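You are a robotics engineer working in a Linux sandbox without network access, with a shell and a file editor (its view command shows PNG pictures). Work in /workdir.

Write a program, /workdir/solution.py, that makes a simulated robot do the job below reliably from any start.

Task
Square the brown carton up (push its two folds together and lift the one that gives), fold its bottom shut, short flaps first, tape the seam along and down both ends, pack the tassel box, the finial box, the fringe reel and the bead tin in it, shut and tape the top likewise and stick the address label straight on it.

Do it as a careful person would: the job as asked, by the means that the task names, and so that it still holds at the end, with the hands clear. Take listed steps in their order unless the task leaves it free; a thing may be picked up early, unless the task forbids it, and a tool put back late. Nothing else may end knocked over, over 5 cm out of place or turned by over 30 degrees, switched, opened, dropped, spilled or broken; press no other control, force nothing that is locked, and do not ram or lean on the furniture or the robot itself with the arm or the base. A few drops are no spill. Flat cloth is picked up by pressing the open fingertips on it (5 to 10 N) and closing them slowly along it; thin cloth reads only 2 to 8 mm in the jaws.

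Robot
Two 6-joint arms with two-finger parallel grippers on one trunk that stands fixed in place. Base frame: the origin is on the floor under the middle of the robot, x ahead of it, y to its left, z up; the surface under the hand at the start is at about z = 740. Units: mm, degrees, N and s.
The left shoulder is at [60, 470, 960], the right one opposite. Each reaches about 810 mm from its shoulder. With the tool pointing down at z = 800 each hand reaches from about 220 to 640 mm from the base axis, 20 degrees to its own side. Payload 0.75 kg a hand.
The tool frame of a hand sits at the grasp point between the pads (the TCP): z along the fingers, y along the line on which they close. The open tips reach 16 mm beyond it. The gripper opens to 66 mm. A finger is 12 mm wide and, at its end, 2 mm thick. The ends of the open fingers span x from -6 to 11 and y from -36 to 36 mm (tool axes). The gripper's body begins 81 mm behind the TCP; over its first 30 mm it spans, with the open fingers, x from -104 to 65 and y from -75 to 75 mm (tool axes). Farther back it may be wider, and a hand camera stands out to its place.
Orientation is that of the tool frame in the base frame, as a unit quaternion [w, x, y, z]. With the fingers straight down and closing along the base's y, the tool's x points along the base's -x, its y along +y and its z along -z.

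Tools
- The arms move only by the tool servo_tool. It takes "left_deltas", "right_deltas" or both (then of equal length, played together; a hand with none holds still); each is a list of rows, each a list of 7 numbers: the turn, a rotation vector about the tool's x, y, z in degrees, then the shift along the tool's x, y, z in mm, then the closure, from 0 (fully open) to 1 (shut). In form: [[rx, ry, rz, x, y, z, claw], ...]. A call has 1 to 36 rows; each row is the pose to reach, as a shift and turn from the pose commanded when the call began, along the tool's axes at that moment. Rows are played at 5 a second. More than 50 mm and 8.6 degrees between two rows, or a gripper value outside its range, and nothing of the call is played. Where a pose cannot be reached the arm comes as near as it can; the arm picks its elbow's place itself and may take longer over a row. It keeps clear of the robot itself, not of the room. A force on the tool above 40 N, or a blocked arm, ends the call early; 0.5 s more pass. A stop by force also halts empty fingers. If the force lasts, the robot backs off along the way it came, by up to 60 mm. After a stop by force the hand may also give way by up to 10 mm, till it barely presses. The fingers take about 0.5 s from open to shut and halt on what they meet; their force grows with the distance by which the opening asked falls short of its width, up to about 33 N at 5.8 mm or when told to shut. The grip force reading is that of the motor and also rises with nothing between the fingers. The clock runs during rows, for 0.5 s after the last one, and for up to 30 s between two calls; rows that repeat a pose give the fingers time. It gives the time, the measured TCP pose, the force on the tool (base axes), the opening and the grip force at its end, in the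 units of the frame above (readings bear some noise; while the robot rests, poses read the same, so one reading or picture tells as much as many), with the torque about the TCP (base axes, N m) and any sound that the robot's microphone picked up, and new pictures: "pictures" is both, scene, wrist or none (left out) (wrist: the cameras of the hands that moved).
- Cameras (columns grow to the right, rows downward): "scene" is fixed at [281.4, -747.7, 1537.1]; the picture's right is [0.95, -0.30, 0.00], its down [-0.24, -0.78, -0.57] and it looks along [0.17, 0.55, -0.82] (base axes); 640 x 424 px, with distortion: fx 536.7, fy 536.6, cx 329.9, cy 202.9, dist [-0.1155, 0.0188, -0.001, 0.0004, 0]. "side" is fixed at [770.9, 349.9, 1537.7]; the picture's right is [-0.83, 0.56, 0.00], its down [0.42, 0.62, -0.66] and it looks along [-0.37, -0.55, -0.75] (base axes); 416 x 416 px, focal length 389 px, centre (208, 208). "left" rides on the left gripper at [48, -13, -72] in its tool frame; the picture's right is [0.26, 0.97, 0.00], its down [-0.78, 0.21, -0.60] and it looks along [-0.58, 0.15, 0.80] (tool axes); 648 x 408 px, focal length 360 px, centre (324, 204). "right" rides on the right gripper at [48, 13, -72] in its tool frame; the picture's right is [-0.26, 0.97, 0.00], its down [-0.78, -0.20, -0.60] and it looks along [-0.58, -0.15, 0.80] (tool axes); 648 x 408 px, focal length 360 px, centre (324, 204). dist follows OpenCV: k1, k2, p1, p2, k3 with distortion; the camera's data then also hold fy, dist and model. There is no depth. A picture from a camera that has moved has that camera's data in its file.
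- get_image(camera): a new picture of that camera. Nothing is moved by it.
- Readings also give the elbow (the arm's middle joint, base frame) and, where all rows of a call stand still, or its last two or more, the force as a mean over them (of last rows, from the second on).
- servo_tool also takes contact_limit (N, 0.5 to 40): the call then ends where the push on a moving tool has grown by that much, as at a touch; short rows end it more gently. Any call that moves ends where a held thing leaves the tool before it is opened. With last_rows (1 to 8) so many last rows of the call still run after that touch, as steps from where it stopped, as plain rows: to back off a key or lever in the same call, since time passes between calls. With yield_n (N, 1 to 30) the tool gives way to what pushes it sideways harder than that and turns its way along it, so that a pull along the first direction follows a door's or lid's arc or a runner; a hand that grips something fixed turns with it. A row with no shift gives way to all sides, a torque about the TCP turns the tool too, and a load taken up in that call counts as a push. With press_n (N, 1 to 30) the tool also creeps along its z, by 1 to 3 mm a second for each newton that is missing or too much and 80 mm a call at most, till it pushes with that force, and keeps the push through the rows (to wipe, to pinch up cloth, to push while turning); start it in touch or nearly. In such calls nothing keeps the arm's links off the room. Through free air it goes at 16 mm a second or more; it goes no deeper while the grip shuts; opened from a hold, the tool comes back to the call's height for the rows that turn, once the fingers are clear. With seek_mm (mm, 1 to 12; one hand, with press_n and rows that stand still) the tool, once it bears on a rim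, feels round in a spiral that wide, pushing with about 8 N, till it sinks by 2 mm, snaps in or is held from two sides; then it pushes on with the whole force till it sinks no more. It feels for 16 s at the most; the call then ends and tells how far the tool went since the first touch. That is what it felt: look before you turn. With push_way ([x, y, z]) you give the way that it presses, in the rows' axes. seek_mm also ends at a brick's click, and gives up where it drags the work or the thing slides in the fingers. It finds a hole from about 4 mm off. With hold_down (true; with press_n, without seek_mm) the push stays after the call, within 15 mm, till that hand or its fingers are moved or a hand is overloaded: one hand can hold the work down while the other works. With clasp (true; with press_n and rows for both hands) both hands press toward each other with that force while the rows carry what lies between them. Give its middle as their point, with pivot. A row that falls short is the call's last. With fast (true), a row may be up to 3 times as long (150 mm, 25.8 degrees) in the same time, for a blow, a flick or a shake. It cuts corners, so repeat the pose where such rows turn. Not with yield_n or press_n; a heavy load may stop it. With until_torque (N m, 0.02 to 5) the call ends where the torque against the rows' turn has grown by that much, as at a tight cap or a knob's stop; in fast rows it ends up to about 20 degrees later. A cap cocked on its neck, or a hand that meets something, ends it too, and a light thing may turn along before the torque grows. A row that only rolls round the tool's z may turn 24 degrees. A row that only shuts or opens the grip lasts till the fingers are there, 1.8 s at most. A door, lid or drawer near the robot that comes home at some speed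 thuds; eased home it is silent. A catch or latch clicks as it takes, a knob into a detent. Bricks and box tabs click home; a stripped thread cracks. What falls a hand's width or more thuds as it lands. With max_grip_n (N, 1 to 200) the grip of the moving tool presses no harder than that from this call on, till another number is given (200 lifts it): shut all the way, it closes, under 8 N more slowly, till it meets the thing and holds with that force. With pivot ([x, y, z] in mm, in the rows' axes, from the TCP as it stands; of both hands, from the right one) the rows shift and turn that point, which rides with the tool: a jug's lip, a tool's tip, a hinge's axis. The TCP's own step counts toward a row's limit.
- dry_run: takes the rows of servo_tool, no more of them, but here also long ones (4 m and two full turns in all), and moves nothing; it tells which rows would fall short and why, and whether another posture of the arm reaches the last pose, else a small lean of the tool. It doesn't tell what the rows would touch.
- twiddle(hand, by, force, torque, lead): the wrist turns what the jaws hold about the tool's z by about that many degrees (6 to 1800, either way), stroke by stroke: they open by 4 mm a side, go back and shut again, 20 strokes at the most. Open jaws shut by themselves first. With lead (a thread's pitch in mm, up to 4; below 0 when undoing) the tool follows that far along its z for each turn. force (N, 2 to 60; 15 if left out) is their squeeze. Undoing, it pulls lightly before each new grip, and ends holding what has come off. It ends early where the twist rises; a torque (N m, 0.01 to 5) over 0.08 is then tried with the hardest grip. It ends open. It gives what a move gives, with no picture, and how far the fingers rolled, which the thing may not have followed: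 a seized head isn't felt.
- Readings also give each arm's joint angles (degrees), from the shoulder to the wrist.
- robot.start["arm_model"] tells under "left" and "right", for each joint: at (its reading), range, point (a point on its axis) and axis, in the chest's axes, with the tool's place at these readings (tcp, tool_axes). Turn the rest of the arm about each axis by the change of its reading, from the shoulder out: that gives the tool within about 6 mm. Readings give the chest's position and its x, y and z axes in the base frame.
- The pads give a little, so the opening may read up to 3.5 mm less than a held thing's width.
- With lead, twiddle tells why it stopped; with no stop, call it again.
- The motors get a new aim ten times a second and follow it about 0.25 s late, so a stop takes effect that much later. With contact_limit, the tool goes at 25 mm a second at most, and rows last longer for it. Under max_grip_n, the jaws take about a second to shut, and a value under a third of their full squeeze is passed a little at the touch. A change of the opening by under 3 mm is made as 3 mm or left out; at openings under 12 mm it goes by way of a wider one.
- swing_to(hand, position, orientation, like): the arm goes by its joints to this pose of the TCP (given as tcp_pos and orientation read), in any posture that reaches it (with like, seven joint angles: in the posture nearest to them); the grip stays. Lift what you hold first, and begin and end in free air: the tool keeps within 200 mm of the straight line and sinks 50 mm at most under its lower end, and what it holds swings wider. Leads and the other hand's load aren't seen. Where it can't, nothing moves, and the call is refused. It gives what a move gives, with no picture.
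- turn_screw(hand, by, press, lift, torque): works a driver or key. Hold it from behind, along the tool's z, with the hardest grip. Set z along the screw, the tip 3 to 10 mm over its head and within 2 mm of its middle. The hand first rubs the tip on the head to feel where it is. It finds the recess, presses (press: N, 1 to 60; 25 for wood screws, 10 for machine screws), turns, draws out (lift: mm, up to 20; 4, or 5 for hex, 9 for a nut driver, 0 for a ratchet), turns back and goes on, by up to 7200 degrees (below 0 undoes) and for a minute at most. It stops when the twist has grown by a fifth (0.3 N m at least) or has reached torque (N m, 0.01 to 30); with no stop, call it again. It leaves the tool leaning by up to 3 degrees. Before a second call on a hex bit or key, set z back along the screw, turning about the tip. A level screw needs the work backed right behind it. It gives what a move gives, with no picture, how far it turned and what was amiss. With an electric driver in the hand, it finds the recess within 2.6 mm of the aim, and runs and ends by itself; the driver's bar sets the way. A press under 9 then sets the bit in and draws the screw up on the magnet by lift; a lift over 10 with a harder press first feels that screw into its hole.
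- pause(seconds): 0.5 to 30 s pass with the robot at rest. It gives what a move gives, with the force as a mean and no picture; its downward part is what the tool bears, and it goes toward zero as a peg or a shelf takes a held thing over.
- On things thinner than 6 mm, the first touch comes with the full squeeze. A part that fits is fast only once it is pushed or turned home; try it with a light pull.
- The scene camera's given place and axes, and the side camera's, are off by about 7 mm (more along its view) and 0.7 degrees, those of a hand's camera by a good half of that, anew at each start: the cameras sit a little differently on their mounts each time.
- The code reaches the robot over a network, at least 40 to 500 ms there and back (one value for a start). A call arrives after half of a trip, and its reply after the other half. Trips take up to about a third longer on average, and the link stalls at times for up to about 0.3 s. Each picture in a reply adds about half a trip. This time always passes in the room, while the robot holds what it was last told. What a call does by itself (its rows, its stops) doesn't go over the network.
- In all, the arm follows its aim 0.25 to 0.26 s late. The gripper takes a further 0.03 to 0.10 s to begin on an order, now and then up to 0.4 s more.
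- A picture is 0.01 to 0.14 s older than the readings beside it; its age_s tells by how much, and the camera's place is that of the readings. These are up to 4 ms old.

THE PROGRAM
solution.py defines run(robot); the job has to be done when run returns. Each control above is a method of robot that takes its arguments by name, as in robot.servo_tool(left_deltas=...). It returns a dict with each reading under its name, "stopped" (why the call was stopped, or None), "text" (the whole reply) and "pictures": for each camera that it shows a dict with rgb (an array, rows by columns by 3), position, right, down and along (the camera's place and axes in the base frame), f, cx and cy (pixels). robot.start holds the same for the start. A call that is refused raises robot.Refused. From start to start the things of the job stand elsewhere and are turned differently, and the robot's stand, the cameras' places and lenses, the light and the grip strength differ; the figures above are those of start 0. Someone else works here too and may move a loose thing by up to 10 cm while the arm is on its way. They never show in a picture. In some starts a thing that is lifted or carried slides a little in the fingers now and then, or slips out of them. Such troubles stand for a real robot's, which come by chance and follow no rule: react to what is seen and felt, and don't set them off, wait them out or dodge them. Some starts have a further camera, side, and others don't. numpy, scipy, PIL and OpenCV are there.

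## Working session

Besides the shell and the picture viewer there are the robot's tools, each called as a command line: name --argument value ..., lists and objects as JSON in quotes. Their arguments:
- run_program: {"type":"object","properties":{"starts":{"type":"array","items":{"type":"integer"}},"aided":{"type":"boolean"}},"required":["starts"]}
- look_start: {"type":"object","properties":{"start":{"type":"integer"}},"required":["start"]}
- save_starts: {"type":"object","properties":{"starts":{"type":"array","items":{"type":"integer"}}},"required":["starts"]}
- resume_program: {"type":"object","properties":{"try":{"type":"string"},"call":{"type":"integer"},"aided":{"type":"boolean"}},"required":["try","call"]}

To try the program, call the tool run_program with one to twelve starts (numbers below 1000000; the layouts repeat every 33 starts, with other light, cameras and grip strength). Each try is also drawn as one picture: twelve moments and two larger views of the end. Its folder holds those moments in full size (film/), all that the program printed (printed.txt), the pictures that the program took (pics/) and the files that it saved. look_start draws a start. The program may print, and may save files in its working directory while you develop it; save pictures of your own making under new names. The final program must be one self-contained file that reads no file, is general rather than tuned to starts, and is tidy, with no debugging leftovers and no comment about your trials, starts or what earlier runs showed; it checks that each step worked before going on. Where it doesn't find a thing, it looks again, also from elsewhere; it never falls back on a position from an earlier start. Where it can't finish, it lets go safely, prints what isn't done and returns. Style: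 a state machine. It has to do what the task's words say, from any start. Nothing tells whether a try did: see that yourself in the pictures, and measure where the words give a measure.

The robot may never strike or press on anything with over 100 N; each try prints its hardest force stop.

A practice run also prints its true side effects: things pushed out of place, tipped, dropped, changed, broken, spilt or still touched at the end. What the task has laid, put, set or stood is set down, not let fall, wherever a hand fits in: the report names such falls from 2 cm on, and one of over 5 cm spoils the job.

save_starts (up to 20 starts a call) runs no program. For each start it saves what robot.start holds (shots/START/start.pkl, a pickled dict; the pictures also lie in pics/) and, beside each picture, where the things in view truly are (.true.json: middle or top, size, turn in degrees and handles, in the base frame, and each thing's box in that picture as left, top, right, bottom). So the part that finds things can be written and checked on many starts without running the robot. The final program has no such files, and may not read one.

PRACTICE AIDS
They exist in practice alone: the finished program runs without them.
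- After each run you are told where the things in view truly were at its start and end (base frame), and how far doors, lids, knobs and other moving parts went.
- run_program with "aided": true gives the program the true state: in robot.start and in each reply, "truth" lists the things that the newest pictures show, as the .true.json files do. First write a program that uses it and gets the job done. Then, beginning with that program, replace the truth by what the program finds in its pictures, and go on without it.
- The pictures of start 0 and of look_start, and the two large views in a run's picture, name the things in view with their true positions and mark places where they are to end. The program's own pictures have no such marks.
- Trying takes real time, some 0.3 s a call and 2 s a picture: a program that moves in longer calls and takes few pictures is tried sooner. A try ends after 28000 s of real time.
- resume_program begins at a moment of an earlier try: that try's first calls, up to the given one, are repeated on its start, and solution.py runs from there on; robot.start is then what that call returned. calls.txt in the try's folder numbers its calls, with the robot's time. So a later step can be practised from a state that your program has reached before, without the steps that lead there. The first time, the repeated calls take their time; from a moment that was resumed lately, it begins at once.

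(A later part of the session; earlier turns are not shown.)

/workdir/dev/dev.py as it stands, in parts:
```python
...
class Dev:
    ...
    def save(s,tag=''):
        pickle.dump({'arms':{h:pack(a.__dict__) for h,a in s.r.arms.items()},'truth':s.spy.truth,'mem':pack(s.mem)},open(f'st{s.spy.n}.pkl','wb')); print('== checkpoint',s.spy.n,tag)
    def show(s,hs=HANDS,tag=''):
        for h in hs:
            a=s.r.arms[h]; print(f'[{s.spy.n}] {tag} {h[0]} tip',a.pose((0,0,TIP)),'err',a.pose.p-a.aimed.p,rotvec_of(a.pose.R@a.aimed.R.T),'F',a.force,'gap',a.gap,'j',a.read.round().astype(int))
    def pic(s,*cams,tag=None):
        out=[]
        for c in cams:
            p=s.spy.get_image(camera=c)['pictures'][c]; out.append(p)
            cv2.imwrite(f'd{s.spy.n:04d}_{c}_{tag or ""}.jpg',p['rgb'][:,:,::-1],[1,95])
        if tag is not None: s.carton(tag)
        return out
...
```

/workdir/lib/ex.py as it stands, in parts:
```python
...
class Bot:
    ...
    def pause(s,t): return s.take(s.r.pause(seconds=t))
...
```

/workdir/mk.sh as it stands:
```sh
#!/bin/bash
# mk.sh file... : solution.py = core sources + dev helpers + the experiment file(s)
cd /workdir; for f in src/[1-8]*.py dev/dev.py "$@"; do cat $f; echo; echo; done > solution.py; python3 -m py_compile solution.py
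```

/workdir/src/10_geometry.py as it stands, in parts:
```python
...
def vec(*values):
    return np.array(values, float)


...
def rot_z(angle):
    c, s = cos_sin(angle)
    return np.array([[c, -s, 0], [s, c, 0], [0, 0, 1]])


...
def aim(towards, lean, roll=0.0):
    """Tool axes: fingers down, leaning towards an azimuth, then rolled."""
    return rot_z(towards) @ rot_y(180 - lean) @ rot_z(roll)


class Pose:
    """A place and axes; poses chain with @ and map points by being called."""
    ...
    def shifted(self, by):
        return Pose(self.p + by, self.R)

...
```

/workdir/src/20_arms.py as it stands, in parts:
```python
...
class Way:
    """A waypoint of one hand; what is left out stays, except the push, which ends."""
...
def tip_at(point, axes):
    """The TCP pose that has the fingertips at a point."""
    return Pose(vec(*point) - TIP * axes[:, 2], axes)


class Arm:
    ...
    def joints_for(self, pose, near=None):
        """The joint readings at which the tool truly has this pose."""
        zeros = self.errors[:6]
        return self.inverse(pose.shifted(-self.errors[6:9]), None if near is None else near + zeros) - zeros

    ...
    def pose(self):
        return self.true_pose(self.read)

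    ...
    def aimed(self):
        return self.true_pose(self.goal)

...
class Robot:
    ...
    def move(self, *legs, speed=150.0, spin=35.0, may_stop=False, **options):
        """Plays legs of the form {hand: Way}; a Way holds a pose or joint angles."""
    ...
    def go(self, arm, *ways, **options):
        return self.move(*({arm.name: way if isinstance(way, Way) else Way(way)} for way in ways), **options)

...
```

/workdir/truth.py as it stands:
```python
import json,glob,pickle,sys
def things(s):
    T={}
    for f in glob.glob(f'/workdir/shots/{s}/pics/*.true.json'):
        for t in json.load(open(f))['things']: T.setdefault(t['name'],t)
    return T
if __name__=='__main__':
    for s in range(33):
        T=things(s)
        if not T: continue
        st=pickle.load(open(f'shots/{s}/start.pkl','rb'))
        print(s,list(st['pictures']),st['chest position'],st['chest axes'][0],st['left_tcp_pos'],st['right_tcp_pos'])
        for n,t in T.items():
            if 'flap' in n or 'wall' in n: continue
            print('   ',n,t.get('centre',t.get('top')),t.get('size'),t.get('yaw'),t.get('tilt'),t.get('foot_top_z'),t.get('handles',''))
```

View /workdir/start0/pics/000_scene.png

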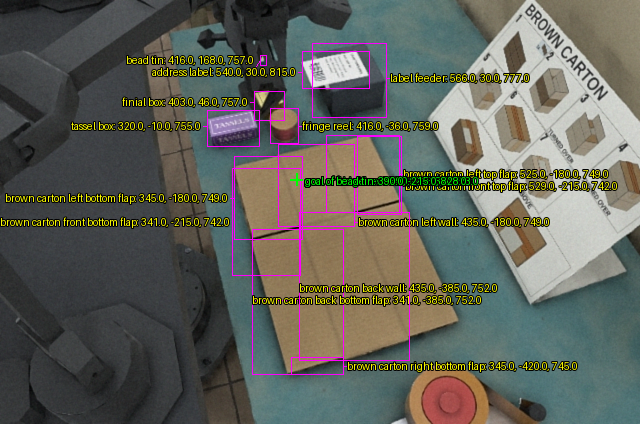

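```bash
cd /workdir && ls runs/008_start18 runs/008_start18/film v pics; cat runs/008_start18/printed.txt; python3 truth.py | sed -n 1,30p
```

```text
pics:

runs/008_start18:
calls.txt
d0020_side_pushed.jpg
d0028_right_push.jpg
d0029_side_push.jpg
d0031_side_12.jpg
d0033_side_30.jpg
d0035_side_60.jpg
d0037_side_90.jpg
film
film.png
pics
printed.txt
solution.py
st26.pkl
st31.pkl
st33.pkl
st35.pkl
st37.pkl

runs/008_start18/film:
00_0s.png
01_6s.png
02_12s.png
03_21s.png
04_29s.png
05_38s.png
06_38s.png
07_44s.png
08_50s.png
09_55s.png
10_61s.png
11_61s.png

v:
a.png
b.png
s0_left.png
s0_right.png
s0_scene.png
s0_side.png
scenes.png
[18]  r tip [ 435.3 -420.3  745.1] err [ 0.3 -0.3  0.1] [-0.2 -0.1  0. ] F [2.1 1.  3.7] gap 66.0 j [   2   28  116   16   35 -100]
[20] pushed F [436.0, -73.0, 742.0] -90.0 0 in [391.0, -73.0, 829.0] -90.0 bb=0 bt=0 bw=178 fb=0 ft=0 lb=0 lw=2
[22] 770 l tip [419.6  59.4 770.9] err [-1.4 -2.6  0.9] [-0.  -0.  -0.4] F [ 2.7 -2.2  3.2] gap 65.6 j [ 41  41  86  32  41 -71]
[22] 770 r tip [ 435.4 -377.9  768.9] err [-0.6  0.2 -1. ] [-0.3  0.   0.1] F [-7.9  1.1  4.2] gap 66.0 j [  -4   30  116   48   48 -131]
[23] 750 l tip [419.2  60.  750.6] err [-1.8 -2.   0.6] [-0.  -0.1 -0.3] F [-1.4  0.7  3.5] gap 65.6 j [ 41  43  86  33  39 -73]
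[23] 750 r tip [ 435.4 -377.9  750.5] err [-0.6  0.1  0.6] [-0.1  0.   0.3] F [-6.8  0.7  5.4] gap 66.0 j [  -4   33  115   50   46 -134]
[24] 747 l tip [418.9  60.2 748.1] err [-2.1 -1.8  1.1] [ 0.   0.  -0.3] F [-2.9  1.4  3. ] gap 65.6 j [ 41  44  86  33  39 -74]
[24] 747 r tip [ 435.5 -377.8  747. ] err [-0.5  0.2  0. ] [-0.1  0.2  0. ] F [-5.5  0.5  4.8] gap 66.0 j [  -4   33  115   50   46 -134]
[25] 744 l tip [417.7  61.  744.4] err [-3.2 -1.1  0.4] [ 0.2  0.3 -0.3] F [-5.9  4.6  4.5] gap 65.6 j [ 41  44  86  33  39 -74]
[25] 744 r tip [ 435.7 -377.7  746.2] err [-0.3  0.2  2.2] [0.1 0.1 0. ] F [-9.  -0.9 12. ] gap 66.0 j [  -4   34  115   50   46 -135]
== checkpoint 26 
[27]  l tip [423.3  49.7 749.1] err [2.2 1.7 2.1] [ 0.1 -0.   0.3] F [-9.1 10.9  4.3] gap 65.6 j [ 42  45  83  32  40 -70]
[27]  r tip [ 438.  -359.8  746.6] err [ 2.  -3.7 -0.4] [-0.3 -0.1 -0.3] F [ 7.  -4.  -4.2] gap 66.0 j [  -2   33  115   52   44 -133]
[29] push F [437.0, -67.0, 742.0] -90.0 0 in [392.0, -67.0, 828.0] -90.0 bt=0 bw=178 fb=0 lb=0 lt=0 lw=2 rb=-0 rt=-0 rw=2
[30]  r tip [ 438.5 -358.4  773. ] err [  2.4 -11.7  -3.1] [-0.7  0.1 -1.1] F [ 5.8 -5.9 -7. ] gap 66.0 j [  -1   29  116   49   46 -128]
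[31] 12 F [437.0, -67.0, 749.0] -90.0 3 in [392.0, -61.0, 835.0] -90.0 bt=0 bw=178 fb=0 lb=0 lt=0 lw=2 rb=-0 rt=-0 rw=2
== checkpoint 31 
[32]  r tip [ 443.4 -351.9  819.8] err [  7.  -23.1  -3.1] [-1.  -0.4 -1.9] F [ -2.2 -11.4  -5.7] gap 66.0 j [   0   22  115   45   50 -120]
[33] 30 F [437.0, -65.0, 762.0] -90.0 10 in [393.0, -50.0, 848.0] -90.0 bt=0 bw=178 fb=0 lb=0 lt=0 lw=2 rb=-0 rt=-0 rw=2
== checkpoint 33 
[34]  r tip [ 442.8 -283.3  883.3] err [  6.4 -13.2   1.8] [-0.6 -0.8 -1.1] F [-2.  -7.8 -0.6] gap 66.0 j [  10   15  111   42   53 -104]
[35] 60 F [445.0, -63.0, 742.0] -90.0 0 in [400.0, -63.0, 828.0] -90.0 bw=125 fb=0 lb=1 lt=0 lw=55 rb=-0 rt=-0 rw=55
== checkpoint 35 
[36]  r tip [ 467.3 -238.6  907.6] err [ 30.1 -48.3   4.8] [-1.1 -1.9 -4.7] F [ -7.  -27.6  12.2] gap 65.8 j [ 17  16 104  39  51 -91]
[37] 90 F [448.0, -63.0, 742.0] -90.0 0 in [403.0, -63.0, 828.0] -90.0 bt=0 bw=108 lb=1 lt=0 lw=72 rb=-0 rt=-0 rw=72
== checkpoint 37 
   ! 38 servo_tool ['stopped in row 3 (right hand): the arm was blocked (hand on something outside); the commanded pose is now the measured one']
Traceback (most recent call last):
  File "solution.py", line 409, in run
    r.go(R,*[tip_at((X,yh-160*np.cos(np.radians(t))+3,743+160*np.sin(np.radians(t))),RR) for t in np.linspace(th0,th1,8)[1:]]); d.show(['right']); d.pic('side',tag=str(th1)); d.save()
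    ~~~~^^^^^^^^^^^^^^^^^^^^^^^^^^^^^^^^^^^^^^^^^^^^^^^^^^^^^^^^^^^^^^^^^^^^^^^^^^^^^^^^^^^^^^^^^^^^^^^^^^^^^^^^^^^^^^^^^^^^^^
  File "solution.py", line 325, in go
    return self.move(*({arm.name: way if isinstance(way, Way) else Way(way)} for way in ways), **options)
           ~~~~~~~~~^^^^^^^^^^^^^^^^^^^^^^^^^^^^^^^^^^^^^^^^^^^^^^^^^^^^^^^^^^^^^^^^^^^^^^^^^^^^^^^^^^^^^
  File "solution.py", line 320, in move
    raise Trouble(reply["stopped"])
<run_path>.Trouble: stopped in row 3 (right hand): the arm was blocked (hand on something outside); the commanded pose is now the measured one
0 ['scene', 'right', 'left', 'side'] [0.0, 0.0, 960.0] [1.0, 0.0004, 0.0] [349.9, 41.3, 976.0] [349.9, -228.5, 1043.6]
    brown carton [435.0, -215.0, 742.0] [240.0, 101.0, 4.0] -90.0 0 [740.0, 743.0] 
    tassel box [320.0, -10.0, 755.0] [90.0, 48.0, 30.0] -2.0 0 [740.0, 770.0] 
    brown carton inside [390.0, -215.0, 828.0] [228.0, 158.0] -90.0 None None 
    finial box [403.0, 46.0, 757.0] [75.0, 45.0, 35.0] 93.0 0 [740.0, 775.0] 
    fringe reel [416.0, -36.0, 759.0] [54.0, 54.0, 38.0] -8.0 0 [740.0, 778.0] 
    bead tin [416.0, 168.0, 757.0] [54.0, 54.0, 34.0] 120.0 0 [740.0, 774.0] 
    address label [540.0, 30.0, 815.0] [76.0, 114.0, 0.0] -90.0 0 [814.0, 816.0] 
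    label feeder [566.0, 30.0, 777.0] [120.0, 118.0, 75.0] -90.0 0 [740.0, 815.0] 
1 ['scene', 'right', 'left', 'side'] [-0.2, -0.3, 959.9] [1.0, 0.0, 0.0] [314.3, 163.1, 1071.3] [321.9, -145.0, 1009.8]
    brown carton [485.0, -115.0, 742.0] [240.0, 101.0, 4.0] -90.0 0 [740.0, 743.0] 
    tassel box [329.0, 63.0, 755.0] [90.0, 48.0, 30.0] 105.0 0 [740.0, 770.0] 
    brown carton inside [440.0, -115.0, 828.0] [228.0, 158.0] -90.0 None None 
    finial box [423.0, 146.0, 757.0] [75.0, 45.0, 35.0] -171.0 0 [740.0, 775.0] 
    fringe reel [537.0, 74.0, 759.0] [54.0, 54.0, 38.0] 151.0 0 [740.0, 778.0] 
    bead tin [382.0, 258.0, 757.0] [54.0, 54.0, 34.0] -120.0 0 [740.0, 774.0] 
    address label [531.0, 193.0, 815.0] [76.0, 114.0, 0.0] -78.0 0 [814.0, 816.0] 
2 ['scene', 'right', 'left', 'side'] [-0.2, 0.1, 960.0] [1.0, 0.0, 0.0] [340.9, 91.6, 987.3] [313.2, -163.1, 1073.2]
    tassel box [284.0, 7.0, 755.0] [90.0, 48.0, 30.0] 96.0 0 [740.0, 770.0] 
    brown carton inside [460.0, -179.0, 828.0] [228.0, 158.0] -100.0 None None 
    finial box [383.0, 15.0, 757.0] [75.0, 45.0, 35.0] -130.0 0 [740.0, 775.0] 
    fringe reel [376.0, 284.0, 759.0] [54.0, 54.0, 38.0] -137.0 0 [740.0, 778.0] 
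    bead tin [343.0, 122.0, 757.0] [54.0, 54.0, 34.0] 140.0 0 [740.0, 774.0] 
    address label [510.0, 83.0, 815.0] [76.0, 114.0, 0.0] -111.0 0 [814.0, 816.0] 
    label feeder [534.0, 74.0, 777.0] [120.0, 118.0, 75.0] -111.0 0 [740.0, 815.0] 
3 ['scene', 'right', 'left', 'side'] [0.0, 0.0, 960.2] [1.0, 0.0, 0.0] [282.9, 60.3, 1051.1] [336.7, -247.7, 1026.4]
    brown carton [386.0, -198.0, 742.0] [240.0, 101.0, 4.0] -74.0 0 [740.0, 743.0] 
    tassel box [387.0, 140.0, 755.0] [90.0, 48.0, 30.0] 95.0 0 [740.0, 770.0] 
    brown carton inside [343.0, -211.0, 828.0] [228.0, 158.0] -74.0 None None 
    finial box [305.0, 8.0, 757.0] [75.0, 45.0, 35.0] -101.0 0 [740.0, 775.0] 
```

View /workdir/runs/008_start18/film.png

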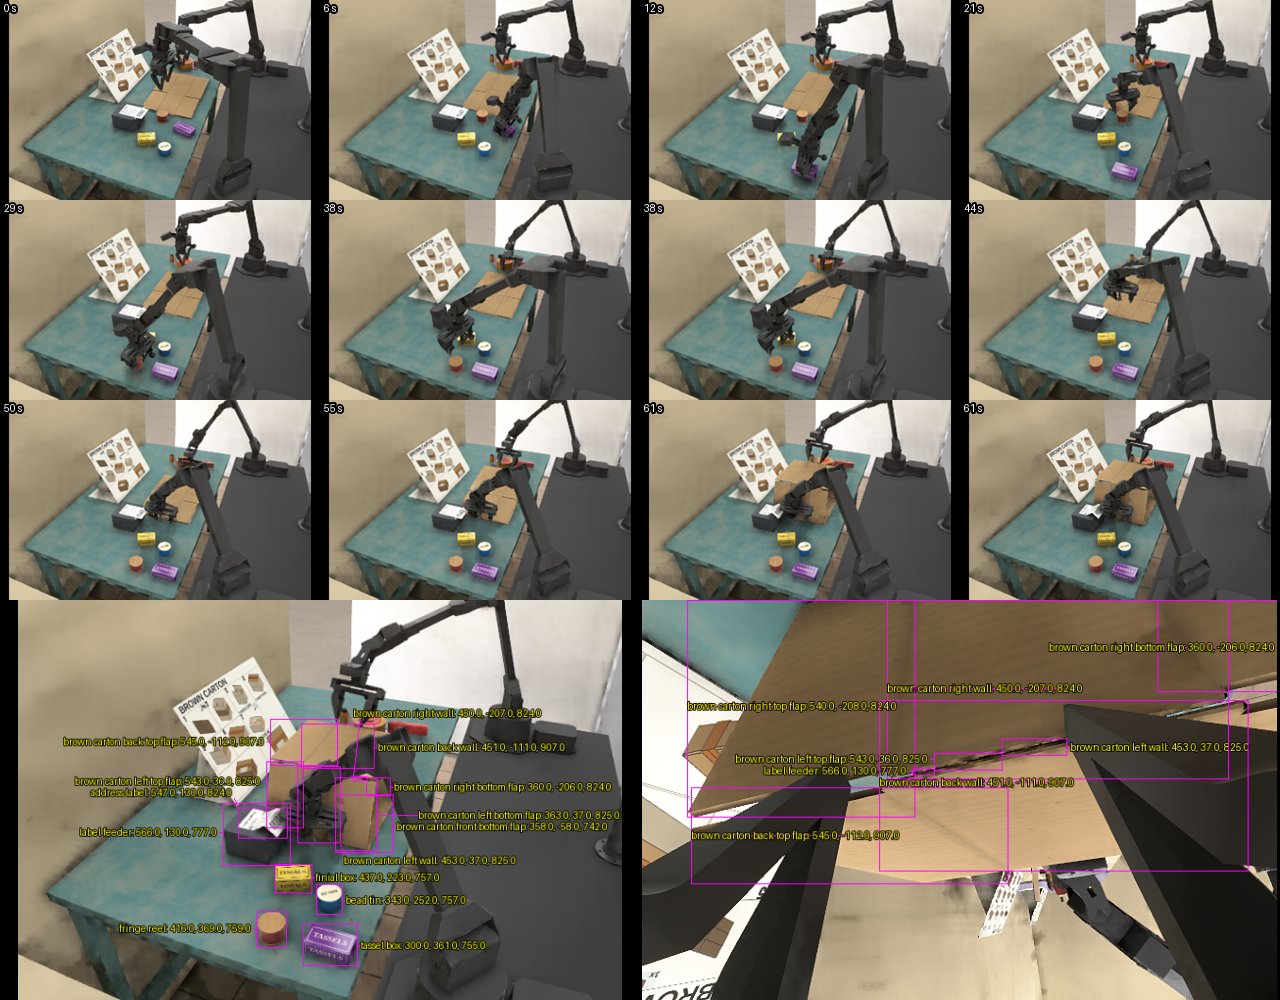

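```bash
cd /workdir && python3 -c "
from truth import *
import json
T=things(18)
for n,t in T.items(): print(n,{k:v for k,v in t.items() if k not in ('name','box')})
"; cat lib/cam.py; cat lib/cal0.py
```

```text
brown carton {'centre': [435.0, -115.0, 742.0], 'size': [240.0, 101.0, 4.0], 'yaw': -90.0, 'tilt': 0, 'foot_top_z': [740.0, 743.0]}
tassel box {'centre': [305.0, 103.0, 755.0], 'size': [90.0, 48.0, 30.0], 'yaw': 164.0, 'tilt': 0, 'foot_top_z': [740.0, 770.0]}
brown carton inside {'top': [390.0, -115.0, 828.0], 'size': [228.0, 158.0], 'yaw': -90.0}
finial box {'centre': [437.0, 223.0, 757.0], 'size': [75.0, 45.0, 35.0], 'yaw': -154.0, 'tilt': 0, 'foot_top_z': [740.0, 775.0]}
fringe reel {'centre': [431.0, 52.0, 759.0], 'size': [54.0, 54.0, 38.0], 'yaw': 13.0, 'tilt': 0, 'foot_top_z': [740.0, 778.0]}
bead tin {'centre': [343.0, 252.0, 757.0], 'size': [54.0, 54.0, 34.0], 'yaw': -142.0, 'tilt': 0, 'foot_top_z': [740.0, 774.0]}
address label {'centre': [540.0, 130.0, 815.0], 'size': [76.0, 114.0, 0.0], 'yaw': -90.0, 'tilt': 0, 'foot_top_z': [814.0, 816.0]}
brown carton front bottom flap {'centre': [341.0, -115.0, 742.0], 'handles': [[306.0, -76.0, 742.0]], 'moves': 'turns', 'axis': [0.0, 1.0, 0.0], 'pivot': [384.0, -115.0, 742.0], 'now': 0.0, 'shut_open': [90.0, 0.0]}
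brown carton left wall {'centre': [435.0, -80.0, 749.0], 'moves': 'turns', 'axis': [-1.0, 0.0, 0.0], 'pivot': [435.0, -165.0, 750.0], 'now': 2.0, 'shut_open': [90.0, 0.0]}
brown carton left bottom flap {'centre': [345.0, -80.0, 749.0], 'handles': [[310.0, -107.0, 750.0]], 'moves': 'turns', 'axis': [0.0, -1.0, 0.03], 'pivot': [388.0, -80.0, 749.0], 'now': 0.0, 'shut_open': [90.0, 0.0]}
brown carton back wall {'centre': [435.0, -285.0, 752.0], 'moves': 'turns', 'axis': [-1.0, 0.0, 0.0], 'pivot': [435.0, -405.0, 750.0], 'now': 178.0, 'shut_open': [90.0, 0.0]}
brown carton back bottom flap {'centre': [341.0, -285.0, 752.0], 'handles': [[306.0, -324.0, 752.0]], 'moves': 'turns', 'axis': [0.0, -1.0, 0.0], 'pivot': [384.0, -285.0, 752.0], 'now': 0.0, 'shut_open': [90.0, 0.0]}
brown carton left top flap {'centre': [525.0, -80.0, 749.0], 'handles': [[560.0, -80.0, 749.0]], 'moves': 'turns', 'axis': [0.0, 1.0, -0.03], 'pivot': [482.0, -80.0, 749.0], 'now': 0.0, 'shut_open': [90.0, 0.0]}
brown carton front top flap {'centre': [529.0, -115.0, 742.0], 'handles': [[564.0, -115.0, 742.0]], 'moves': 'turns', 'axis': [0.0, -1.0, 0.0], 'pivot': [486.0, -115.0, 742.0], 'now': 0.0, 'shut_open': [90.0, 0.0]}
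brown carton back top flap {'centre': [529.0, -285.0, 752.0], 'handles': [[564.0, -285.0, 752.0]], 'moves': 'turns', 'axis': [0.0, 1.0, 0.0], 'pivot': [486.0, -285.0, 752.0], 'now': 0.0, 'shut_open': [90.0, 0.0]}
label feeder {'centre': [566.0, 130.0, 777.0], 'size': [120.0, 118.0, 75.0], 'yaw': -90.0, 'tilt': 0, 'foot_top_z': [740.0, 815.0]}
import numpy as np, json, cv2
def load(f):
    c=json.load(open(f+'.json')); c={k:(np.array(v,float) if isinstance(v,list) else v) for k,v in c.items()}
    c['rgb']=cv2.imread(f+'.png')[:,:,::-1].copy(); return c
def proj(c,P):
    d=np.asarray(P,float)-c['position']; z=d@c['along']; x=d@c['right']/z; y=d@c['down']/z
    if 'dist' in c:
        k1,k2,p1,p2,k3=c['dist']; r=x*x+y*y; g=1+r*(k1+r*(k2+r*k3))
        x,y=x*g+2*p1*x*y+p2*(r+2*x*x),y*g+p1*(r+2*y*y)+2*p2*x*y
    return np.stack([c['f']*x+c['cx'],c.get('fy',c['f'])*y+c['cy']],-1)
def ray(c,uv):
    uv=np.asarray(uv,float); x0=(uv[...,0]-c['cx'])/c['f']; y0=(uv[...,1]-c['cy'])/c.get('fy',c['f']); x,y=x0,y0
    if 'dist' in c:
        k1,k2,p1,p2,k3=c['dist']
        for i in range(12):
            r=x*x+y*y; g=1+r*(k1+r*(k2+r*k3))
            x,y=(x0-2*p1*x*y-p2*(r+2*x*x))/g,(y0-p1*(r+2*y*y)-2*p2*x*y)/g
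    return x[...,None]*c['right']+y[...,None]*c['down']+c['along']
def hit(c,uv,z):
    d=ray(c,uv); return c['position']+d*((z-c['position'][2])/d[...,2])[...,None]
def rect(c,o,ex,ey,n,m,res):
    u,v=np.meshgrid(np.arange(n)*res,np.arange(m)*res)
    P=np.asarray(o)+u[...,None]*np.asarray(ex)+v[...,None]*np.asarray(ey); q=proj(c,P).astype(np.float32)
    return cv2.remap(c['rgb'],q[...,0]-.5,q[...,1]-.5,cv2.INTER_CUBIC)
import sys; sys.path.insert(0,'/workdir/lib')
from cam import *; from kin import *; import pickle
from scipy.optimize import least_squares
from scipy.ndimage import map_coordinates
def zt(Y): return np.where(Y>-50,747.5+(120-Y)*5.5/170,753.5)
def model(g):
    a,b,yl,yr,s,ys=g
    L=[] # p0,p1,outward,kind
    for sx in (-1,1):
        L+=[((sx*a,yl-s-4),(sx*a,ys+8),(sx,0),0),((sx*b,ys-8),(sx*b,yr+s+4),(sx,0),0),
            ((sx*54,yl-s),(sx*(a-4),yl-s),(0,1),0),((sx*56,yr+s),(sx*(b-4),yr+s),(0,-1),0),((sx*56,ys),(sx*(a-4),ys),(0,1),1)]
    L+=[((-44,yl),(44,yl),(0,1),0),((-46,yr),(46,yr),(0,-1),0)]
    P=[];N=[];K=[]
    for k,(p0,p1,n,kind) in enumerate(L):
        m=[16,22,8,8,8,16,22,8,8,8,8,8][k]
        for t in np.linspace(0,1,m):
            p=V(*p0)*(1-t)+V(*p1)*t; P.append([*p,zt(p[1])]); N.append([*n,0]); K.append(kind)
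    return np.array(P,float),np.array(N,float),np.array(K)
def search(c,P,N,K,S,mask):
    q=proj(c,P); t=proj(c,P+np.cross(N,[0,0,1]))-q; t/=np.linalg.norm(t,axis=1)[:,None]
    n=np.c_[t[:,1],-t[:,0]]; n*=np.sign(np.sum(n*(proj(c,P+N)-q),1))[:,None]
    s=np.arange(-S-2,S+2.1,.5); im=c['rgb'].astype(np.float32); f=cv2.GaussianBlur(im[...,0]*1.3-im[...,2],(0,0),.7)
    X=q[:,None]+s[None,:,None]*n[:,None]
    pr=sum(map_coordinates(f,[X[...,1]+k*t[:,1:]-.5,X[...,0]+k*t[:,:1]-.5],order=1,mode='nearest') for k in(-2,0,2))/3
    bad=map_coordinates(mask.astype(float),[X[...,1],X[...,0]],order=0,cval=1).max(1)>0
    g=pr[:,:-2]-pr[:,2:]; out=np.zeros(len(P)); ok=~bad&((P-c['position'])@c['along']>50)
    for i in np.where(ok)[0]:
        if K[i]:
            k=np.argmin(pr[i,2:-2])+2; th=(pr[i,k]+np.percentile(pr[i],85))/2
            w=np.clip(th-pr[i],0,None)*(abs(s-s[k])<7); ok[i]=th-pr[i,k]>15; out[i]=(w@s)/max(w.sum(),1e-6)
        else:
            gi=g[i]; pk=np.where((gi[1:-1]>=gi[2:])&(gi[1:-1]>gi[:-2])&(gi[1:-1]>max(10,.45*gi.max())))[0]+1
            if not len(pk): ok[i]=False; continue
            k=pk[0]; out[i]=s[k+1]+.25*(gi[k-1]-gi[k+1])/(gi[k-1]-2*gi[k]+gi[k+1])
    return ok,q+out[:,None]*n,n
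def camat(c,p,R,p2,R2):
    D=R2@R.T; d=dict(c); d['position']=p2+D@(c['position']-p)
    for k in('right','down','along'): d[k]=D@c[k]
    return d
```

```bash
cd /workdir && cat > dev/e2.py <<'EOF'
def run(robot):
    d=Dev(robot,state=(7,16)); r=d.r; L,R=r.left,r.right
    R0=aim(90,0)
    r.go(R,Way(R.joints_for(tip_at((435,-230,860),R0))),tip_at((435,-230,765),R0))
    r.go(R,Way(tip_at((435,-230,750),R0),push=(0,0,-6)),speed=40); d.show(['right'])
    r.go(R,Way(tip_at((360,-215,750),R0),push=(0,0,-6)),speed=60); d.show(['right']); d.pic('side',tag='dragged')
    r.go(R,R.pose.shifted(vec(0,0,60)))
    c=vec(*d.T['brown carton']['centre']); C=Pose(c*vec(1,1,0),rot_z(d.T['brown carton']['yaw']+90)); A=C.yaw
    RL=aim(-90+A,45); RR=aim(90+A,15)
    def both(l,rr,**k): r.move({'left':Way(tip_at(C(l),RL),**k),'right':Way(tip_at(C(rr),RR))},speed=60)
    r.move({'left':Way(L.joints_for(tip_at(C((0,135,860)),RL))),'right':Way(tip_at(C((0,-305,820)),RR))})
    for z in (770,752,748):
        both((0,135,z),(0,-305,z-2)); d.show(tag=str(z))
    d.save()
    both((0,117,748),(0,-280,746)); d.show(); d.pic('side',tag='push')
    for th0,th1 in ((2,12),(12,30),(30,45),(45,60),(60,75),(75,90)):
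        r.go(R,*[tip_at(C((0,-120-160*np.cos(np.radians(t))+6,740+160*np.sin(np.radians(t)))),RR) for t in np.linspace(th0,th1,6)[1:]]); d.show(); d.pic('side',tag=str(th1)); d.save()
    r.go(R,R.aimed.shifted(vec(0,-200,30)),speed=75); d.pic('scene','side',tag='off')
    d.spy.pause(seconds=10); d.pic('side',tag='later'); d.save()
EOF
./mk.sh dev/e2.py
```

```text
(no output)
```

resume_program --try "007_start18" --call 16 --aided true

```text
start 18: the program crashed; ended at 59 s after 20 calls; force stops 0; side effects: order right is still touched; order left is still touched; order label feed is still touched; order label is still touched; picture: runs/009_start18/film.png
truly, at the start (base frame, mm): brown carton middle [435.0, -115.0, 742.0], turned -90.0 degrees; tassel box middle [305.0, 103.0, 755.0], turned 164.0 degrees; brown carton inside top [390.0, -115.0, 828.0], turned -90.0 degrees; finial box middle [437.0, 223.0, 757.0], turned -154.0 degrees; fringe reel middle [431.0, 52.0, 759.0], turned 13.0 degrees; bead tin middle [343.0, 252.0, 757.0], turned -142.0 degrees; address label middle [540.0, 130.0, 815.0], turned -90.0 degrees; brown carton front bottom flap middle [341.0, -115.0, 742.0], turned to 0.0 degrees (shut 90.0, open 0.0); brown carton left wall middle [435.0, -80.0, 749.0], turned to 2.0 degrees (shut 90.0, open 0.0); brown carton left bottom flap middle [345.0, -80.0, 749.0], turned to 0.0 degrees (shut 90.0, open 0.0); brown carton back wall middle [435.0, -285.0, 752.0], turned to 178.0 degrees (shut 90.0, open 0.0); brown carton back bottom flap middle [341.0, -285.0, 752.0], turned to 0.0 degrees (shut 90.0, open 0.0); brown carton left top flap middle [525.0, -80.0, 749.0], turned to 0.0 degrees (shut 90.0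, open 0.0); brown carton front top flap middle [529.0, -115.0, 742.0], turned to 0.0 degrees (shut 90.0, open 0.0); brown carton back top flap middle [529.0, -285.0, 752.0], turned to 0.0 degrees (shut 90.0, open 0.0); label feeder middle [566.0, 130.0, 777.0], turned -90.0 degrees
truly, at the end (base frame, mm): tassel box middle [300.0, 361.0, 755.0], turned -180.0 degrees; brown carton inside top [376.0, -43.0, 863.0], turned -96.0 degrees; finial box middle [437.0, 223.0, 757.0], turned -154.0 degrees; fringe reel middle [416.0, 369.0, 759.0], turned 60.0 degrees; bead tin middle [343.0, 252.0, 757.0], turned -142.0 degrees; address label middle [551.0, 130.0, 832.0], turned -90.0 degrees; brown carton left wall middle [421.0, -42.0, 776.0], turned to 2.0 degrees (shut 90.0, open 0.0); brown carton right wall middle [397.0, -268.0, 853.0], turned to 2.0 degrees (shut 90.0, open 0.0); brown carton left bottom flap middle [332.0, -32.0, 776.0], turned to 0.0 degrees (shut 90.0, open 0.0); brown carton right bottom flap middle [307.0, -258.0, 853.0], turned to -0.0 degrees (shut 90.0, open 0.0); brown carton left top flap middle [511.0, -51.0, 776.0], turned to 0.0 degrees (shut 90.0, open 0.0); brown carton back wall middle [401.0, -233.0, 848.0], turned to 178.0 degrees (shut 90.0, open 0.0); brown carton right top flap middle [486.0, -278.0, 853.0], turned to -0.0 degrees (shut 90.0, open 0.0); brown carton front bottom flap middle [324.0, -67.0, 782.0], turned to 0.0 degrees (shut 90.0, open 0.0); brown carton back bottom flap middle [307.0, -223.0, 848.0], turned to 0.0 degrees (shut 90.0, open 0.0); brown carton front top flap middle [511.0, -87.0, 782.0], turned to 0.0 degrees (shut 90.0, open 0.0)
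truly, parts that move: brown carton front bottom flap turns from 90 (shut) to 0 (open) degrees: 0 at the start, 0 to 0 on the way, 0 at the end; brown carton left wall turns from 90 (shut) to 0 (open) degrees: 2 at the start, 2 to 2.1 on the way, 2 at the end; brown carton left bottom flap turns from 90 (shut) to 0 (open) degrees: 0 at the start, 0 to 0 on the way, 0 at the end; brown carton back wall turns from 90 (shut) to 0 (open) degrees: 178 at the start, 178 to 178 on the way, 178 at the end; brown carton back bottom flap turns from 90 (shut) to 0 (open) degrees: 0 at the start, 0 to 0 on the way, 0 at the end; brown carton left top flap turns from 90 (shut) to 0 (open) degrees: 0 at the start, 0 to 0 on the way, 0 at the end; brown carton front top flap turns from 90 (shut) to 0 (open) degrees: 0 at the start, 0 to 0 on the way, 0 at the end; brown carton back top flap turns from 90 (shut) to 0 (open) degrees: 0 at the start, 0 to 0 on the way, 0 at the end
7.0, -93.0, 836.0] -96.0 bb=0 bt=0 bw=178 fb=0 ft=0 lb=0 lt=0 lw=2
== checkpoint 29 
[30]  l tip [411.4  20.9 749.5] err [12.  11.5  1.5] [ 0.2 -0.2  0.9] F [-6.1 16.6  9.2] gap 66.0 j [  39   48   88   72   39 -113]
[30]  r tip [ 364.1 -380.9  817.9] err [  3.4 -22.4  -2. ] [-1.4 -0.1 -1. ] F [ -3.3 -19.9  -4.6] gap 66.0 j [  8   7 132  20  38 -90]
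[31] 30 F [398.0, -96.0, 763.0] -97.0 10 in [356.0, -76.0, 848.0] -97.0 bb=0 bt=0 bw=178 fb=0 ft=0 lb=0 lt=0 lw=2
== checkpoint 31 
[32]  l tip [419.1  27.3 749.3] err [19.5 17.9  1.4] [ 0.3 -0.2  1.9] F [-5.9 19.  11.5] gap 66.0 j [  38   48   88   72   39 -113]
[32]  r tip [ 369.8 -367.8  851.4] err [  6.5 -34.2  -1.6] [-2.4 -0.1 -1.4] F [ -4.5 -25.9  -0.1] gap 66.0 j [ 11   3 128  16  44 -82]
[33] 45 F [405.0, -89.0, 773.0] -97.0 15 in [363.0, -61.0, 857.0] -97.0 bb=0 bt=0 bw=178 fb=0 ft=0 lb=0 lt=0 lw=2
== checkpoint 33 
[34]  l tip [429.2  36.7 748.9] err [29.4 27.3  1. ] [ 0.4 -0.3  3. ] F [-3.7 24.1 12.3] gap 66.0 j [  36   48   88   71   40 -113]
[34]  r tip [ 380.9 -351.   877. ] err [ 13.9 -50.   -1.3] [-3.8 -0.7 -2.2] F [ -6.3 -35.3   4.4] gap 66.0 j [ 15   2 123  12  49 -74]
[35] 60 F [415.0, -78.0, 780.0] -97.0 19 in [374.0, -45.0, 862.0] -97.0 bb=0 bt=0 bw=178 fb=0 ft=0 lb=0 lt=0 lw=2
== checkpoint 35 
   ! 36 servo_tool ['stopped in row 3 (right hand): the arm was blocked (hand on something outside); the commanded pose is now the measured one']
Traceback (most recent call last):
  File "solution.py", line 410, in run
    r.go(R,*[tip_at(C((0,-120-160*np.cos(np.radians(t))+6,740+160*np.sin(np.radians(t)))),RR) for t in np.linspace(th0,th1,6)[1:]]); d.show(); d.pic('side',tag=str(th1)); d.save()
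    ~~~~^^^^^^^^^^^^^^^^^^^^^^^^^^^^^^^^^^^^^^^^^^^^^^^^^^^^^^^^^^^^^^^^^^^^^^^^^^^^^^^^^^^^^^^^^^^^^^^^^^^^^^^^^^^^^^^^^^^^^^^^^^^
  File "solution.py", line 325, in go
    return self.move(*({arm.name: way if isinstance(way, Way) else Way(way)} for way in ways), **options)
           ~~~~~~~~~^^^^^^^^^^^^^^^^^^^^^^^^^^^^^^^^^^^^^^^^^^^^^^^^^^^^^^^^^^^^^^^^^^^^^^^^^^^^^^^^^^^^^
  File "solution.py", line 320, in move
    raise Trouble(reply["stopped"])
<run_path>.Trouble: stopped in row 3 (right hand): the arm was blocked (hand on something outside); the commanded pose is now the measured one
```

```bash
cd /workdir && cat runs/009*/printed.txt | head -24
```

```text
[18]  r tip [ 435.4 -230.3  753.9] err [ 0.4 -0.3  3.9] [-0.3  0.1  0. ] F [-1.2 -0.4 16.6] gap 66.0 j [ 34  35  98  -1  46 -56]
[19]  r tip [ 370.8 -217.   755.5] err [10.5 -2.1  5.5] [ 0.5 -1.1 -0.6] F [10.   4.   5.4] gap 65.3 j [ 40  28 110  -2  38 -48]
[20] dragged F [388.0, -107.0, 742.0] -96.0 0 in [344.0, -102.0, 828.0] -96.0 bb=0 bt=0 bw=178 fb=0 ft=0 lb=0 lt=0 lw=2
[23] 770 l tip [401.6  27.8 770.3] err [0.5 0.5 0.4] [0.2 0.3 0. ] F [-7.1  6.6  4.7] gap 65.6 j [  38   44   91   70   41 -112]
[23] 770 r tip [ 354.4 -411.2  767.5] err [-0.7 -0.8 -0.5] [-0.2  0.3 -0. ] F [1.7 0.2 4.9] gap 66.0 j [   1   15  135   28   30 -108]
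[24] 752 l tip [402.5  26.  761.6] err [ 1.3 -1.2  9.5] [-0.4 -0.5 -0.1] F [-15.8  14.1  15.1] gap 65.6 j [  38   45   91   73   40 -115]
[24] 752 r tip [ 354.5 -411.   748.6] err [-0.5 -0.6 -1.4] [-0.1  0.2  0. ] F [3.5 0.5 4. ] gap 66.0 j [   1   19  136   32   26 -112]
[25] 748 l tip [403.   25.5 761.3] err [ 1.8 -1.6 13.2] [-0.7 -0.8 -0.2] F [-19.6  18.   20.5] gap 65.6 j [  38   45   91   73   40 -116]
[25] 748 r tip [ 353.7 -411.   744.5] err [-1.3 -0.6 -1.5] [-0.1  0.3  0. ] F [2.6 1.3 3.7] gap 66.0 j [   1   20  136   33   26 -113]
== checkpoint 25 
[26]  l tip [401.6  14.9 748.2] err [2.3 5.5 0.3] [ 0.3 -0.2  0.2] F [-14.2  16.8   9.8] gap 65.8 j [  40   48   88   72   39 -113]
[26]  r tip [ 356.4 -394.   744.6] err [-1.3 -8.5 -1.4] [-0.2  0.5 -0.4] F [-10.   -9.4   7.2] gap 66.0 j [   5   20  135   33   25 -109]
[27] push F [389.0, -103.0, 742.0] -96.0 0 in [345.0, -98.0, 828.0] -96.0 bb=0 bt=0 bw=178 fb=0 ft=0 lb=0 lt=0 lw=2
[28]  l tip [401.9  15.4 748.5] err [2.7 6.  0.6] [ 0.4 -0.1  0.1] F [-15.9  19.1  12.2] gap 65.3 j [  40   48   88   72   39 -113]
[28]  r tip [ 360.1 -392.7  770.9] err [  1.3 -16.4  -2.3] [-1.  -0.2 -0.5] F [ -3.1 -14.6  -6.6] gap 66.0 j [   6   15  134   27   29 -101]
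[29] 12 F [390.0, -102.0, 749.0] -96.0 4 in [347.0, -93.0, 836.0] -96.0 bb=0 bt=0 bw=178 fb=0 ft=0 lb=0 lt=0 lw=2
== checkpoint 29 
[30]  l tip [411.4  20.9 749.5] err [12.  11.5  1.5] [ 0.2 -0.2  0.9] F [-6.1 16.6  9.2] gap 66.0 j [  39   48   88   72   39 -113]
[30]  r tip [ 364.1 -380.9  817.9] err [  3.4 -22.4  -2. ] [-1.4 -0.1 -1. ] F [ -3.3 -19.9  -4.6] gap 66.0 j [  8   7 132  20  38 -90]
[31] 30 F [398.0, -96.0, 763.0] -97.0 10 in [356.0, -76.0, 848.0] -97.0 bb=0 bt=0 bw=178 fb=0 ft=0 lb=0 lt=0 lw=2
== checkpoint 31 
[32]  l tip [419.1  27.3 749.3] err [19.5 17.9  1.4] [ 0.3 -0.2  1.9] F [-5.9 19.  11.5] gap 66.0 j [  38   48   88   72   39 -113]
[32]  r tip [ 369.8 -367.8  851.4] err [  6.5 -34.2  -1.6] [-2.4 -0.1 -1.4] F [ -4.5 -25.9  -0.1] gap 66.0 j [ 11   3 128  16  44 -82]
[33] 45 F [405.0, -89.0, 773.0] -97.0 15 in [363.0, -61.0, 857.0] -97.0 bb=0 bt=0 bw=178 fb=0 ft=0 lb=0 lt=0 lw=2
```

View /workdir/runs/009_start18/film.png

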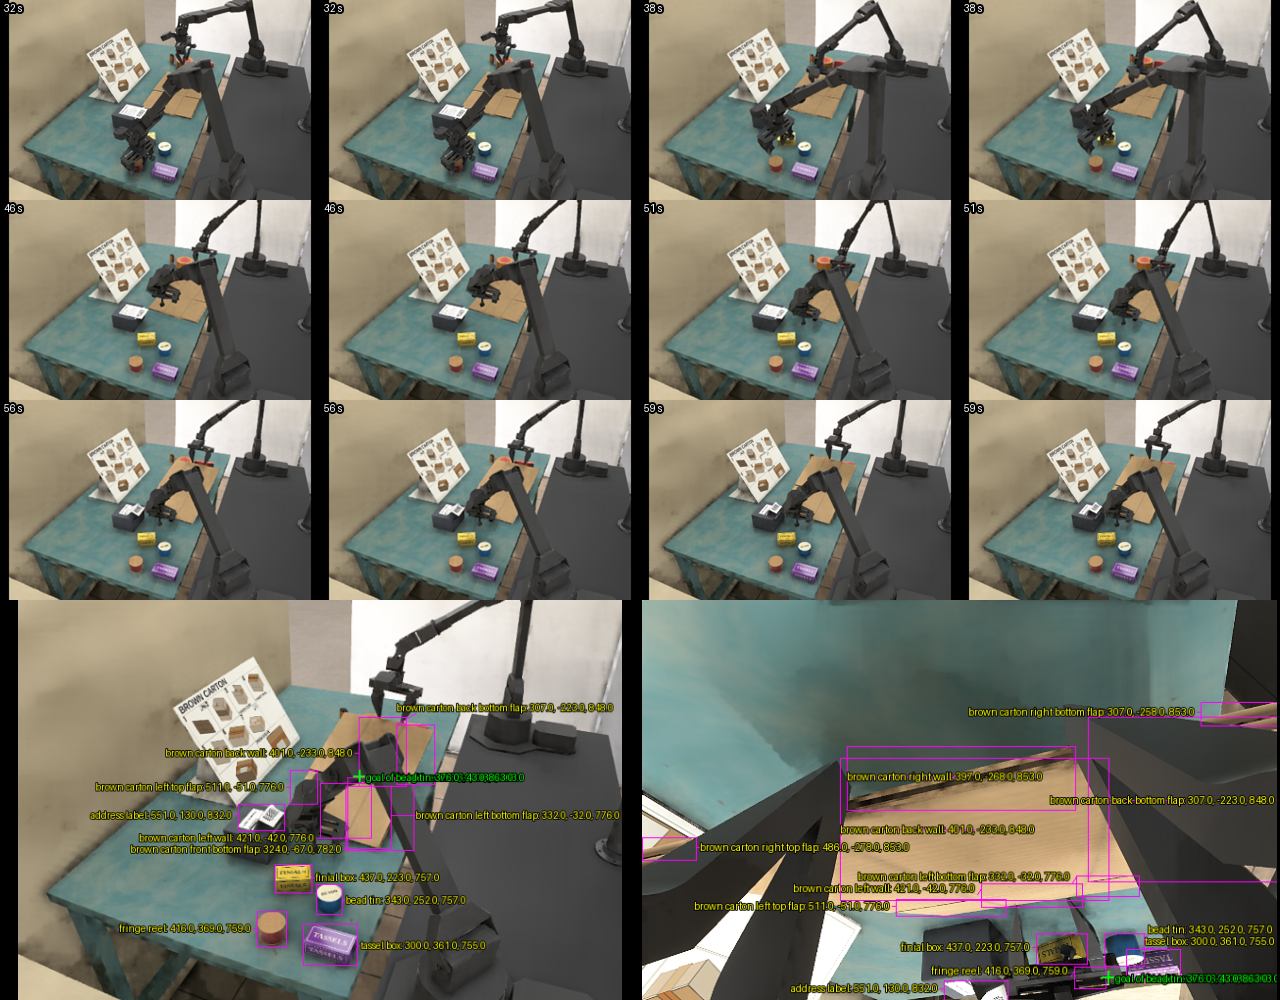

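```bash
cd /workdir
cat > dev/e2.py <<'EOF'
def run(robot):
    d=Dev(robot,state=(8,35)); r=d.r; L,R=r.left,r.right
    X=436; yh=-193; RR=aim(90,35)
    def arc(th0,th1):
        r.go(R,*[tip_at((X,yh-160*np.cos(np.radians(t))+3,743+160*np.sin(np.radians(t))),RR) for t in np.linspace(th0,th1,5)[1:]]); d.show(['right']); d.pic('side',tag=str(th1))
    arc(60,54);arc(54,48);arc(48,40);arc(40,30)
    r.go(R,R.aimed.shifted(vec(0,-80,30)),speed=75); d.show(); d.pic('side',tag='off')
    d.spy.pause(seconds=10); d.pic('side',tag='later'); d.save()
    d.spy.pause(seconds=20); d.pic('side','right','left',tag='later'); d.save()
EOF
./mk.sh dev/e2.py
```

```text
(no output)
```

resume_program --try "008_start18" --call 35 --aided true

```text
start 18: the program ran to its end; ended at 98 s after 16 calls; force stops 0; side effects: order left is still touched; order label is still touched; picture: runs/010_start18/film.png
truly, at the start (base frame, mm): brown carton middle [435.0, -115.0, 742.0], turned -90.0 degrees; tassel box middle [305.0, 103.0, 755.0], turned 164.0 degrees; brown carton inside top [390.0, -115.0, 828.0], turned -90.0 degrees; finial box middle [437.0, 223.0, 757.0], turned -154.0 degrees; fringe reel middle [431.0, 52.0, 759.0], turned 13.0 degrees; bead tin middle [343.0, 252.0, 757.0], turned -142.0 degrees; address label middle [540.0, 130.0, 815.0], turned -90.0 degrees; brown carton front bottom flap middle [341.0, -115.0, 742.0], turned to 0.0 degrees (shut 90.0, open 0.0); brown carton left wall middle [435.0, -80.0, 749.0], turned to 2.0 degrees (shut 90.0, open 0.0); brown carton left bottom flap middle [345.0, -80.0, 749.0], turned to 0.0 degrees (shut 90.0, open 0.0); brown carton back wall middle [435.0, -285.0, 752.0], turned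 to 178.0 degrees (shut 90.0, open 0.0); brown carton back bottom flap middle [341.0, -285.0, 752.0], turned to 0.0 degrees (shut 90.0, open 0.0); brown carton left top flap middle [525.0, -80.0, 749.0], turned to 0.0 degrees (shut 90.0, open 0.0); brown carton front top flap middle [529.0, -115.0, 742.0], turned to 0.0 degrees (shut 90.0, open 0.0); brown carton back top flap middle [529.0, -285.0, 752.0], turned to 0.0 degrees (shut 90.0, open 0.0); label feeder middle [566.0, 130.0, 777.0], turned -90.0 degrees
truly, at the end (base frame, mm): brown carton middle [443.0, -68.0, 742.0], turned -89.0 degrees; tassel box middle [300.0, 361.0, 755.0], turned -180.0 degrees; brown carton inside top [399.0, -69.0, 828.0], turned -89.0 degrees; finial box middle [437.0, 223.0, 757.0], turned -154.0 degrees; fringe reel middle [416.0, 369.0, 759.0], turned 60.0 degrees; bead tin middle [343.0, 252.0, 757.0], turned -142.0 degrees; address label middle [540.0, 130.0, 818.0], turned -90.0 degrees; brown carton left wall middle [442.0, -31.0, 763.0], turned to 11.9 degrees (shut 90.0, open 0.0); brown carton left bottom flap middle [353.0, -33.0, 763.0], turned to 0.6 degrees (shut 90.0, open 0.0); brown carton left top flap middle [532.0, -28.0, 763.0], turned to 0.0 degrees (shut 90.0, open 0.0); brown carton front bottom flap middle [350.0, -70.0, 742.0], turned to 0.0 degrees (shut 90.0, open 0.0); red tape gun middle [459.0, -533.0, 769.0], turned 5.0 degrees; label feeder middle [566.0, 130.0, 777.0], turned -90.0 degrees; brown carton front top flap middle [537.0, -66.0, 742.0], turned to 0.0 degrees (shut 90.0, open 0.0); brown carton right wall middle [448.0, -271.0, 759.0], turned to 11.9 degrees (shut 90.0, open 0.0); brown carton right bottom flap middle [358.0, -273.0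, 759.0], turned to -0.0 degrees (shut 90.0, open 0.0)
truly, parts that move: brown carton front bottom flap turns from 90 (shut) to 0 (open) degrees: 0 at the start, 0 to 0 on the way, 0 at the end; brown carton left wall turns from 90 (shut) to 0 (open) degrees: 2 at the start, 2 to 55.3 on the way, 11.9 at the end; brown carton left bottom flap turns from 90 (shut) to 0 (open) degrees: 0 at the start, 0 to 0.6 on the way, 0.6 at the end; brown carton back wall turns from 90 (shut) to 0 (open) degrees: 178 at the start, 124.7 to 178 on the way, 168.1 at the end; brown carton back bottom flap turns from 90 (shut) to 0 (open) degrees: 0 at the start, 0 to 0 on the way, 0 at the end; brown carton left top flap turns from 90 (shut) to 0 (open) degrees: 0 at the start, 0 to 0 on the way, 0 at the end; brown carton front top flap turns from 90 (shut) to 0 (open) degrees: 0 at the start, 0 to 0 on the way, 0 at the end; brown carton back top flap turns from 90 (shut) to 0 (open) degrees: 0 at the start, 0 to 0 on the way, 0 at the end
[36]  r tip [ 441.5 -294.1  875.2] err [  5.1 -10.    2.8] [-0.2 -0.7 -1.2] F [ 2.3 -5.6 10.1] gap 66.0 j [   9   15  112   43   53 -107]
[37] 54 F [445.0, -63.0, 742.0] -90.0 0 in [400.0, -64.0, 828.0] -90.0 bb=0 bt=0 bw=129 fb=0 lb=1 lt=0 lw=51 rb=-0
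[38]  r tip [ 441.  -306.3  863.7] err [ 4.7 -9.1  1.9] [-0.3 -0.7 -0.9] F [ 2.1 -5.8  9.4] gap 66.0 j [   7   16  113   44   52 -110]
[39] 48 F [445.0, -63.0, 742.0] -90.0 0 in [400.0, -64.0, 828.0] -90.0 bb=0 bt=0 bw=135 fb=0 lb=1 lt=0 lw=45 rb=-0
[40]  r tip [ 439.6 -321.8  846. ] err [ 3.4 -9.1  0.2] [-0.5 -0.7 -0.7] F [ 1.8 -4.9  6.3] gap 66.0 j [   4   18  115   44   51 -114]
[41] 40 F [445.0, -63.0, 742.0] -90.0 0 in [400.0, -64.0, 828.0] -90.0 bb=0 bt=0 bw=143 fb=0 lb=1 lt=0 lw=37 rb=-0
[42]  r tip [ 438.3 -337.   821.9] err [ 2.1 -8.3 -1. ] [-0.4 -0.5 -0.6] F [-0.5 -4.5  3.8] gap 66.0 j [   2   21  116   46   50 -120]
[43] 30 F [445.0, -63.0, 742.0] -90.0 0 in [400.0, -64.0, 828.0] -90.0 bb=0 bw=153 fb=0 ft=0 lb=1 lt=0 lw=27 rb=-0
[44]  l tip [426.   49.4 750. ] err [4.8 1.4 3. ] [ 0.1 -0.4  0.3] F [-5.7  6.6  4.1] gap 65.6 j [ 42  45  82  31  40 -70]
[44]  r tip [ 434.9 -409.5  851.6] err [-1.  -1.  -1.4] [-0.   0.2  0.2] F [-1.8  0.2 -4.5] gap 66.0 j [  -9   18  114   39   60 -123]
[45] off F [443.0, -66.0, 742.0] -89.0 0 in [399.0, -67.0, 828.0] -89.0 bw=168 fb=0 ft=0 lb=1 lt=0 lw=12 rb=-0
[47] later F [443.0, -67.0, 742.0] -89.0 0 in [399.0, -68.0, 828.0] -89.0 bw=168 fb=0 ft=0 lb=1 lt=0 lw=12 rb=-0
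== checkpoint 47 
[51] later F [443.0, -68.0, 742.0] -89.0 0 in [399.0, -69.0, 828.0] -89.0 bw=168 fb=0 ft=0 lb=1 lt=0 lw=12 rb=-0 rw=12
== checkpoint 51
```

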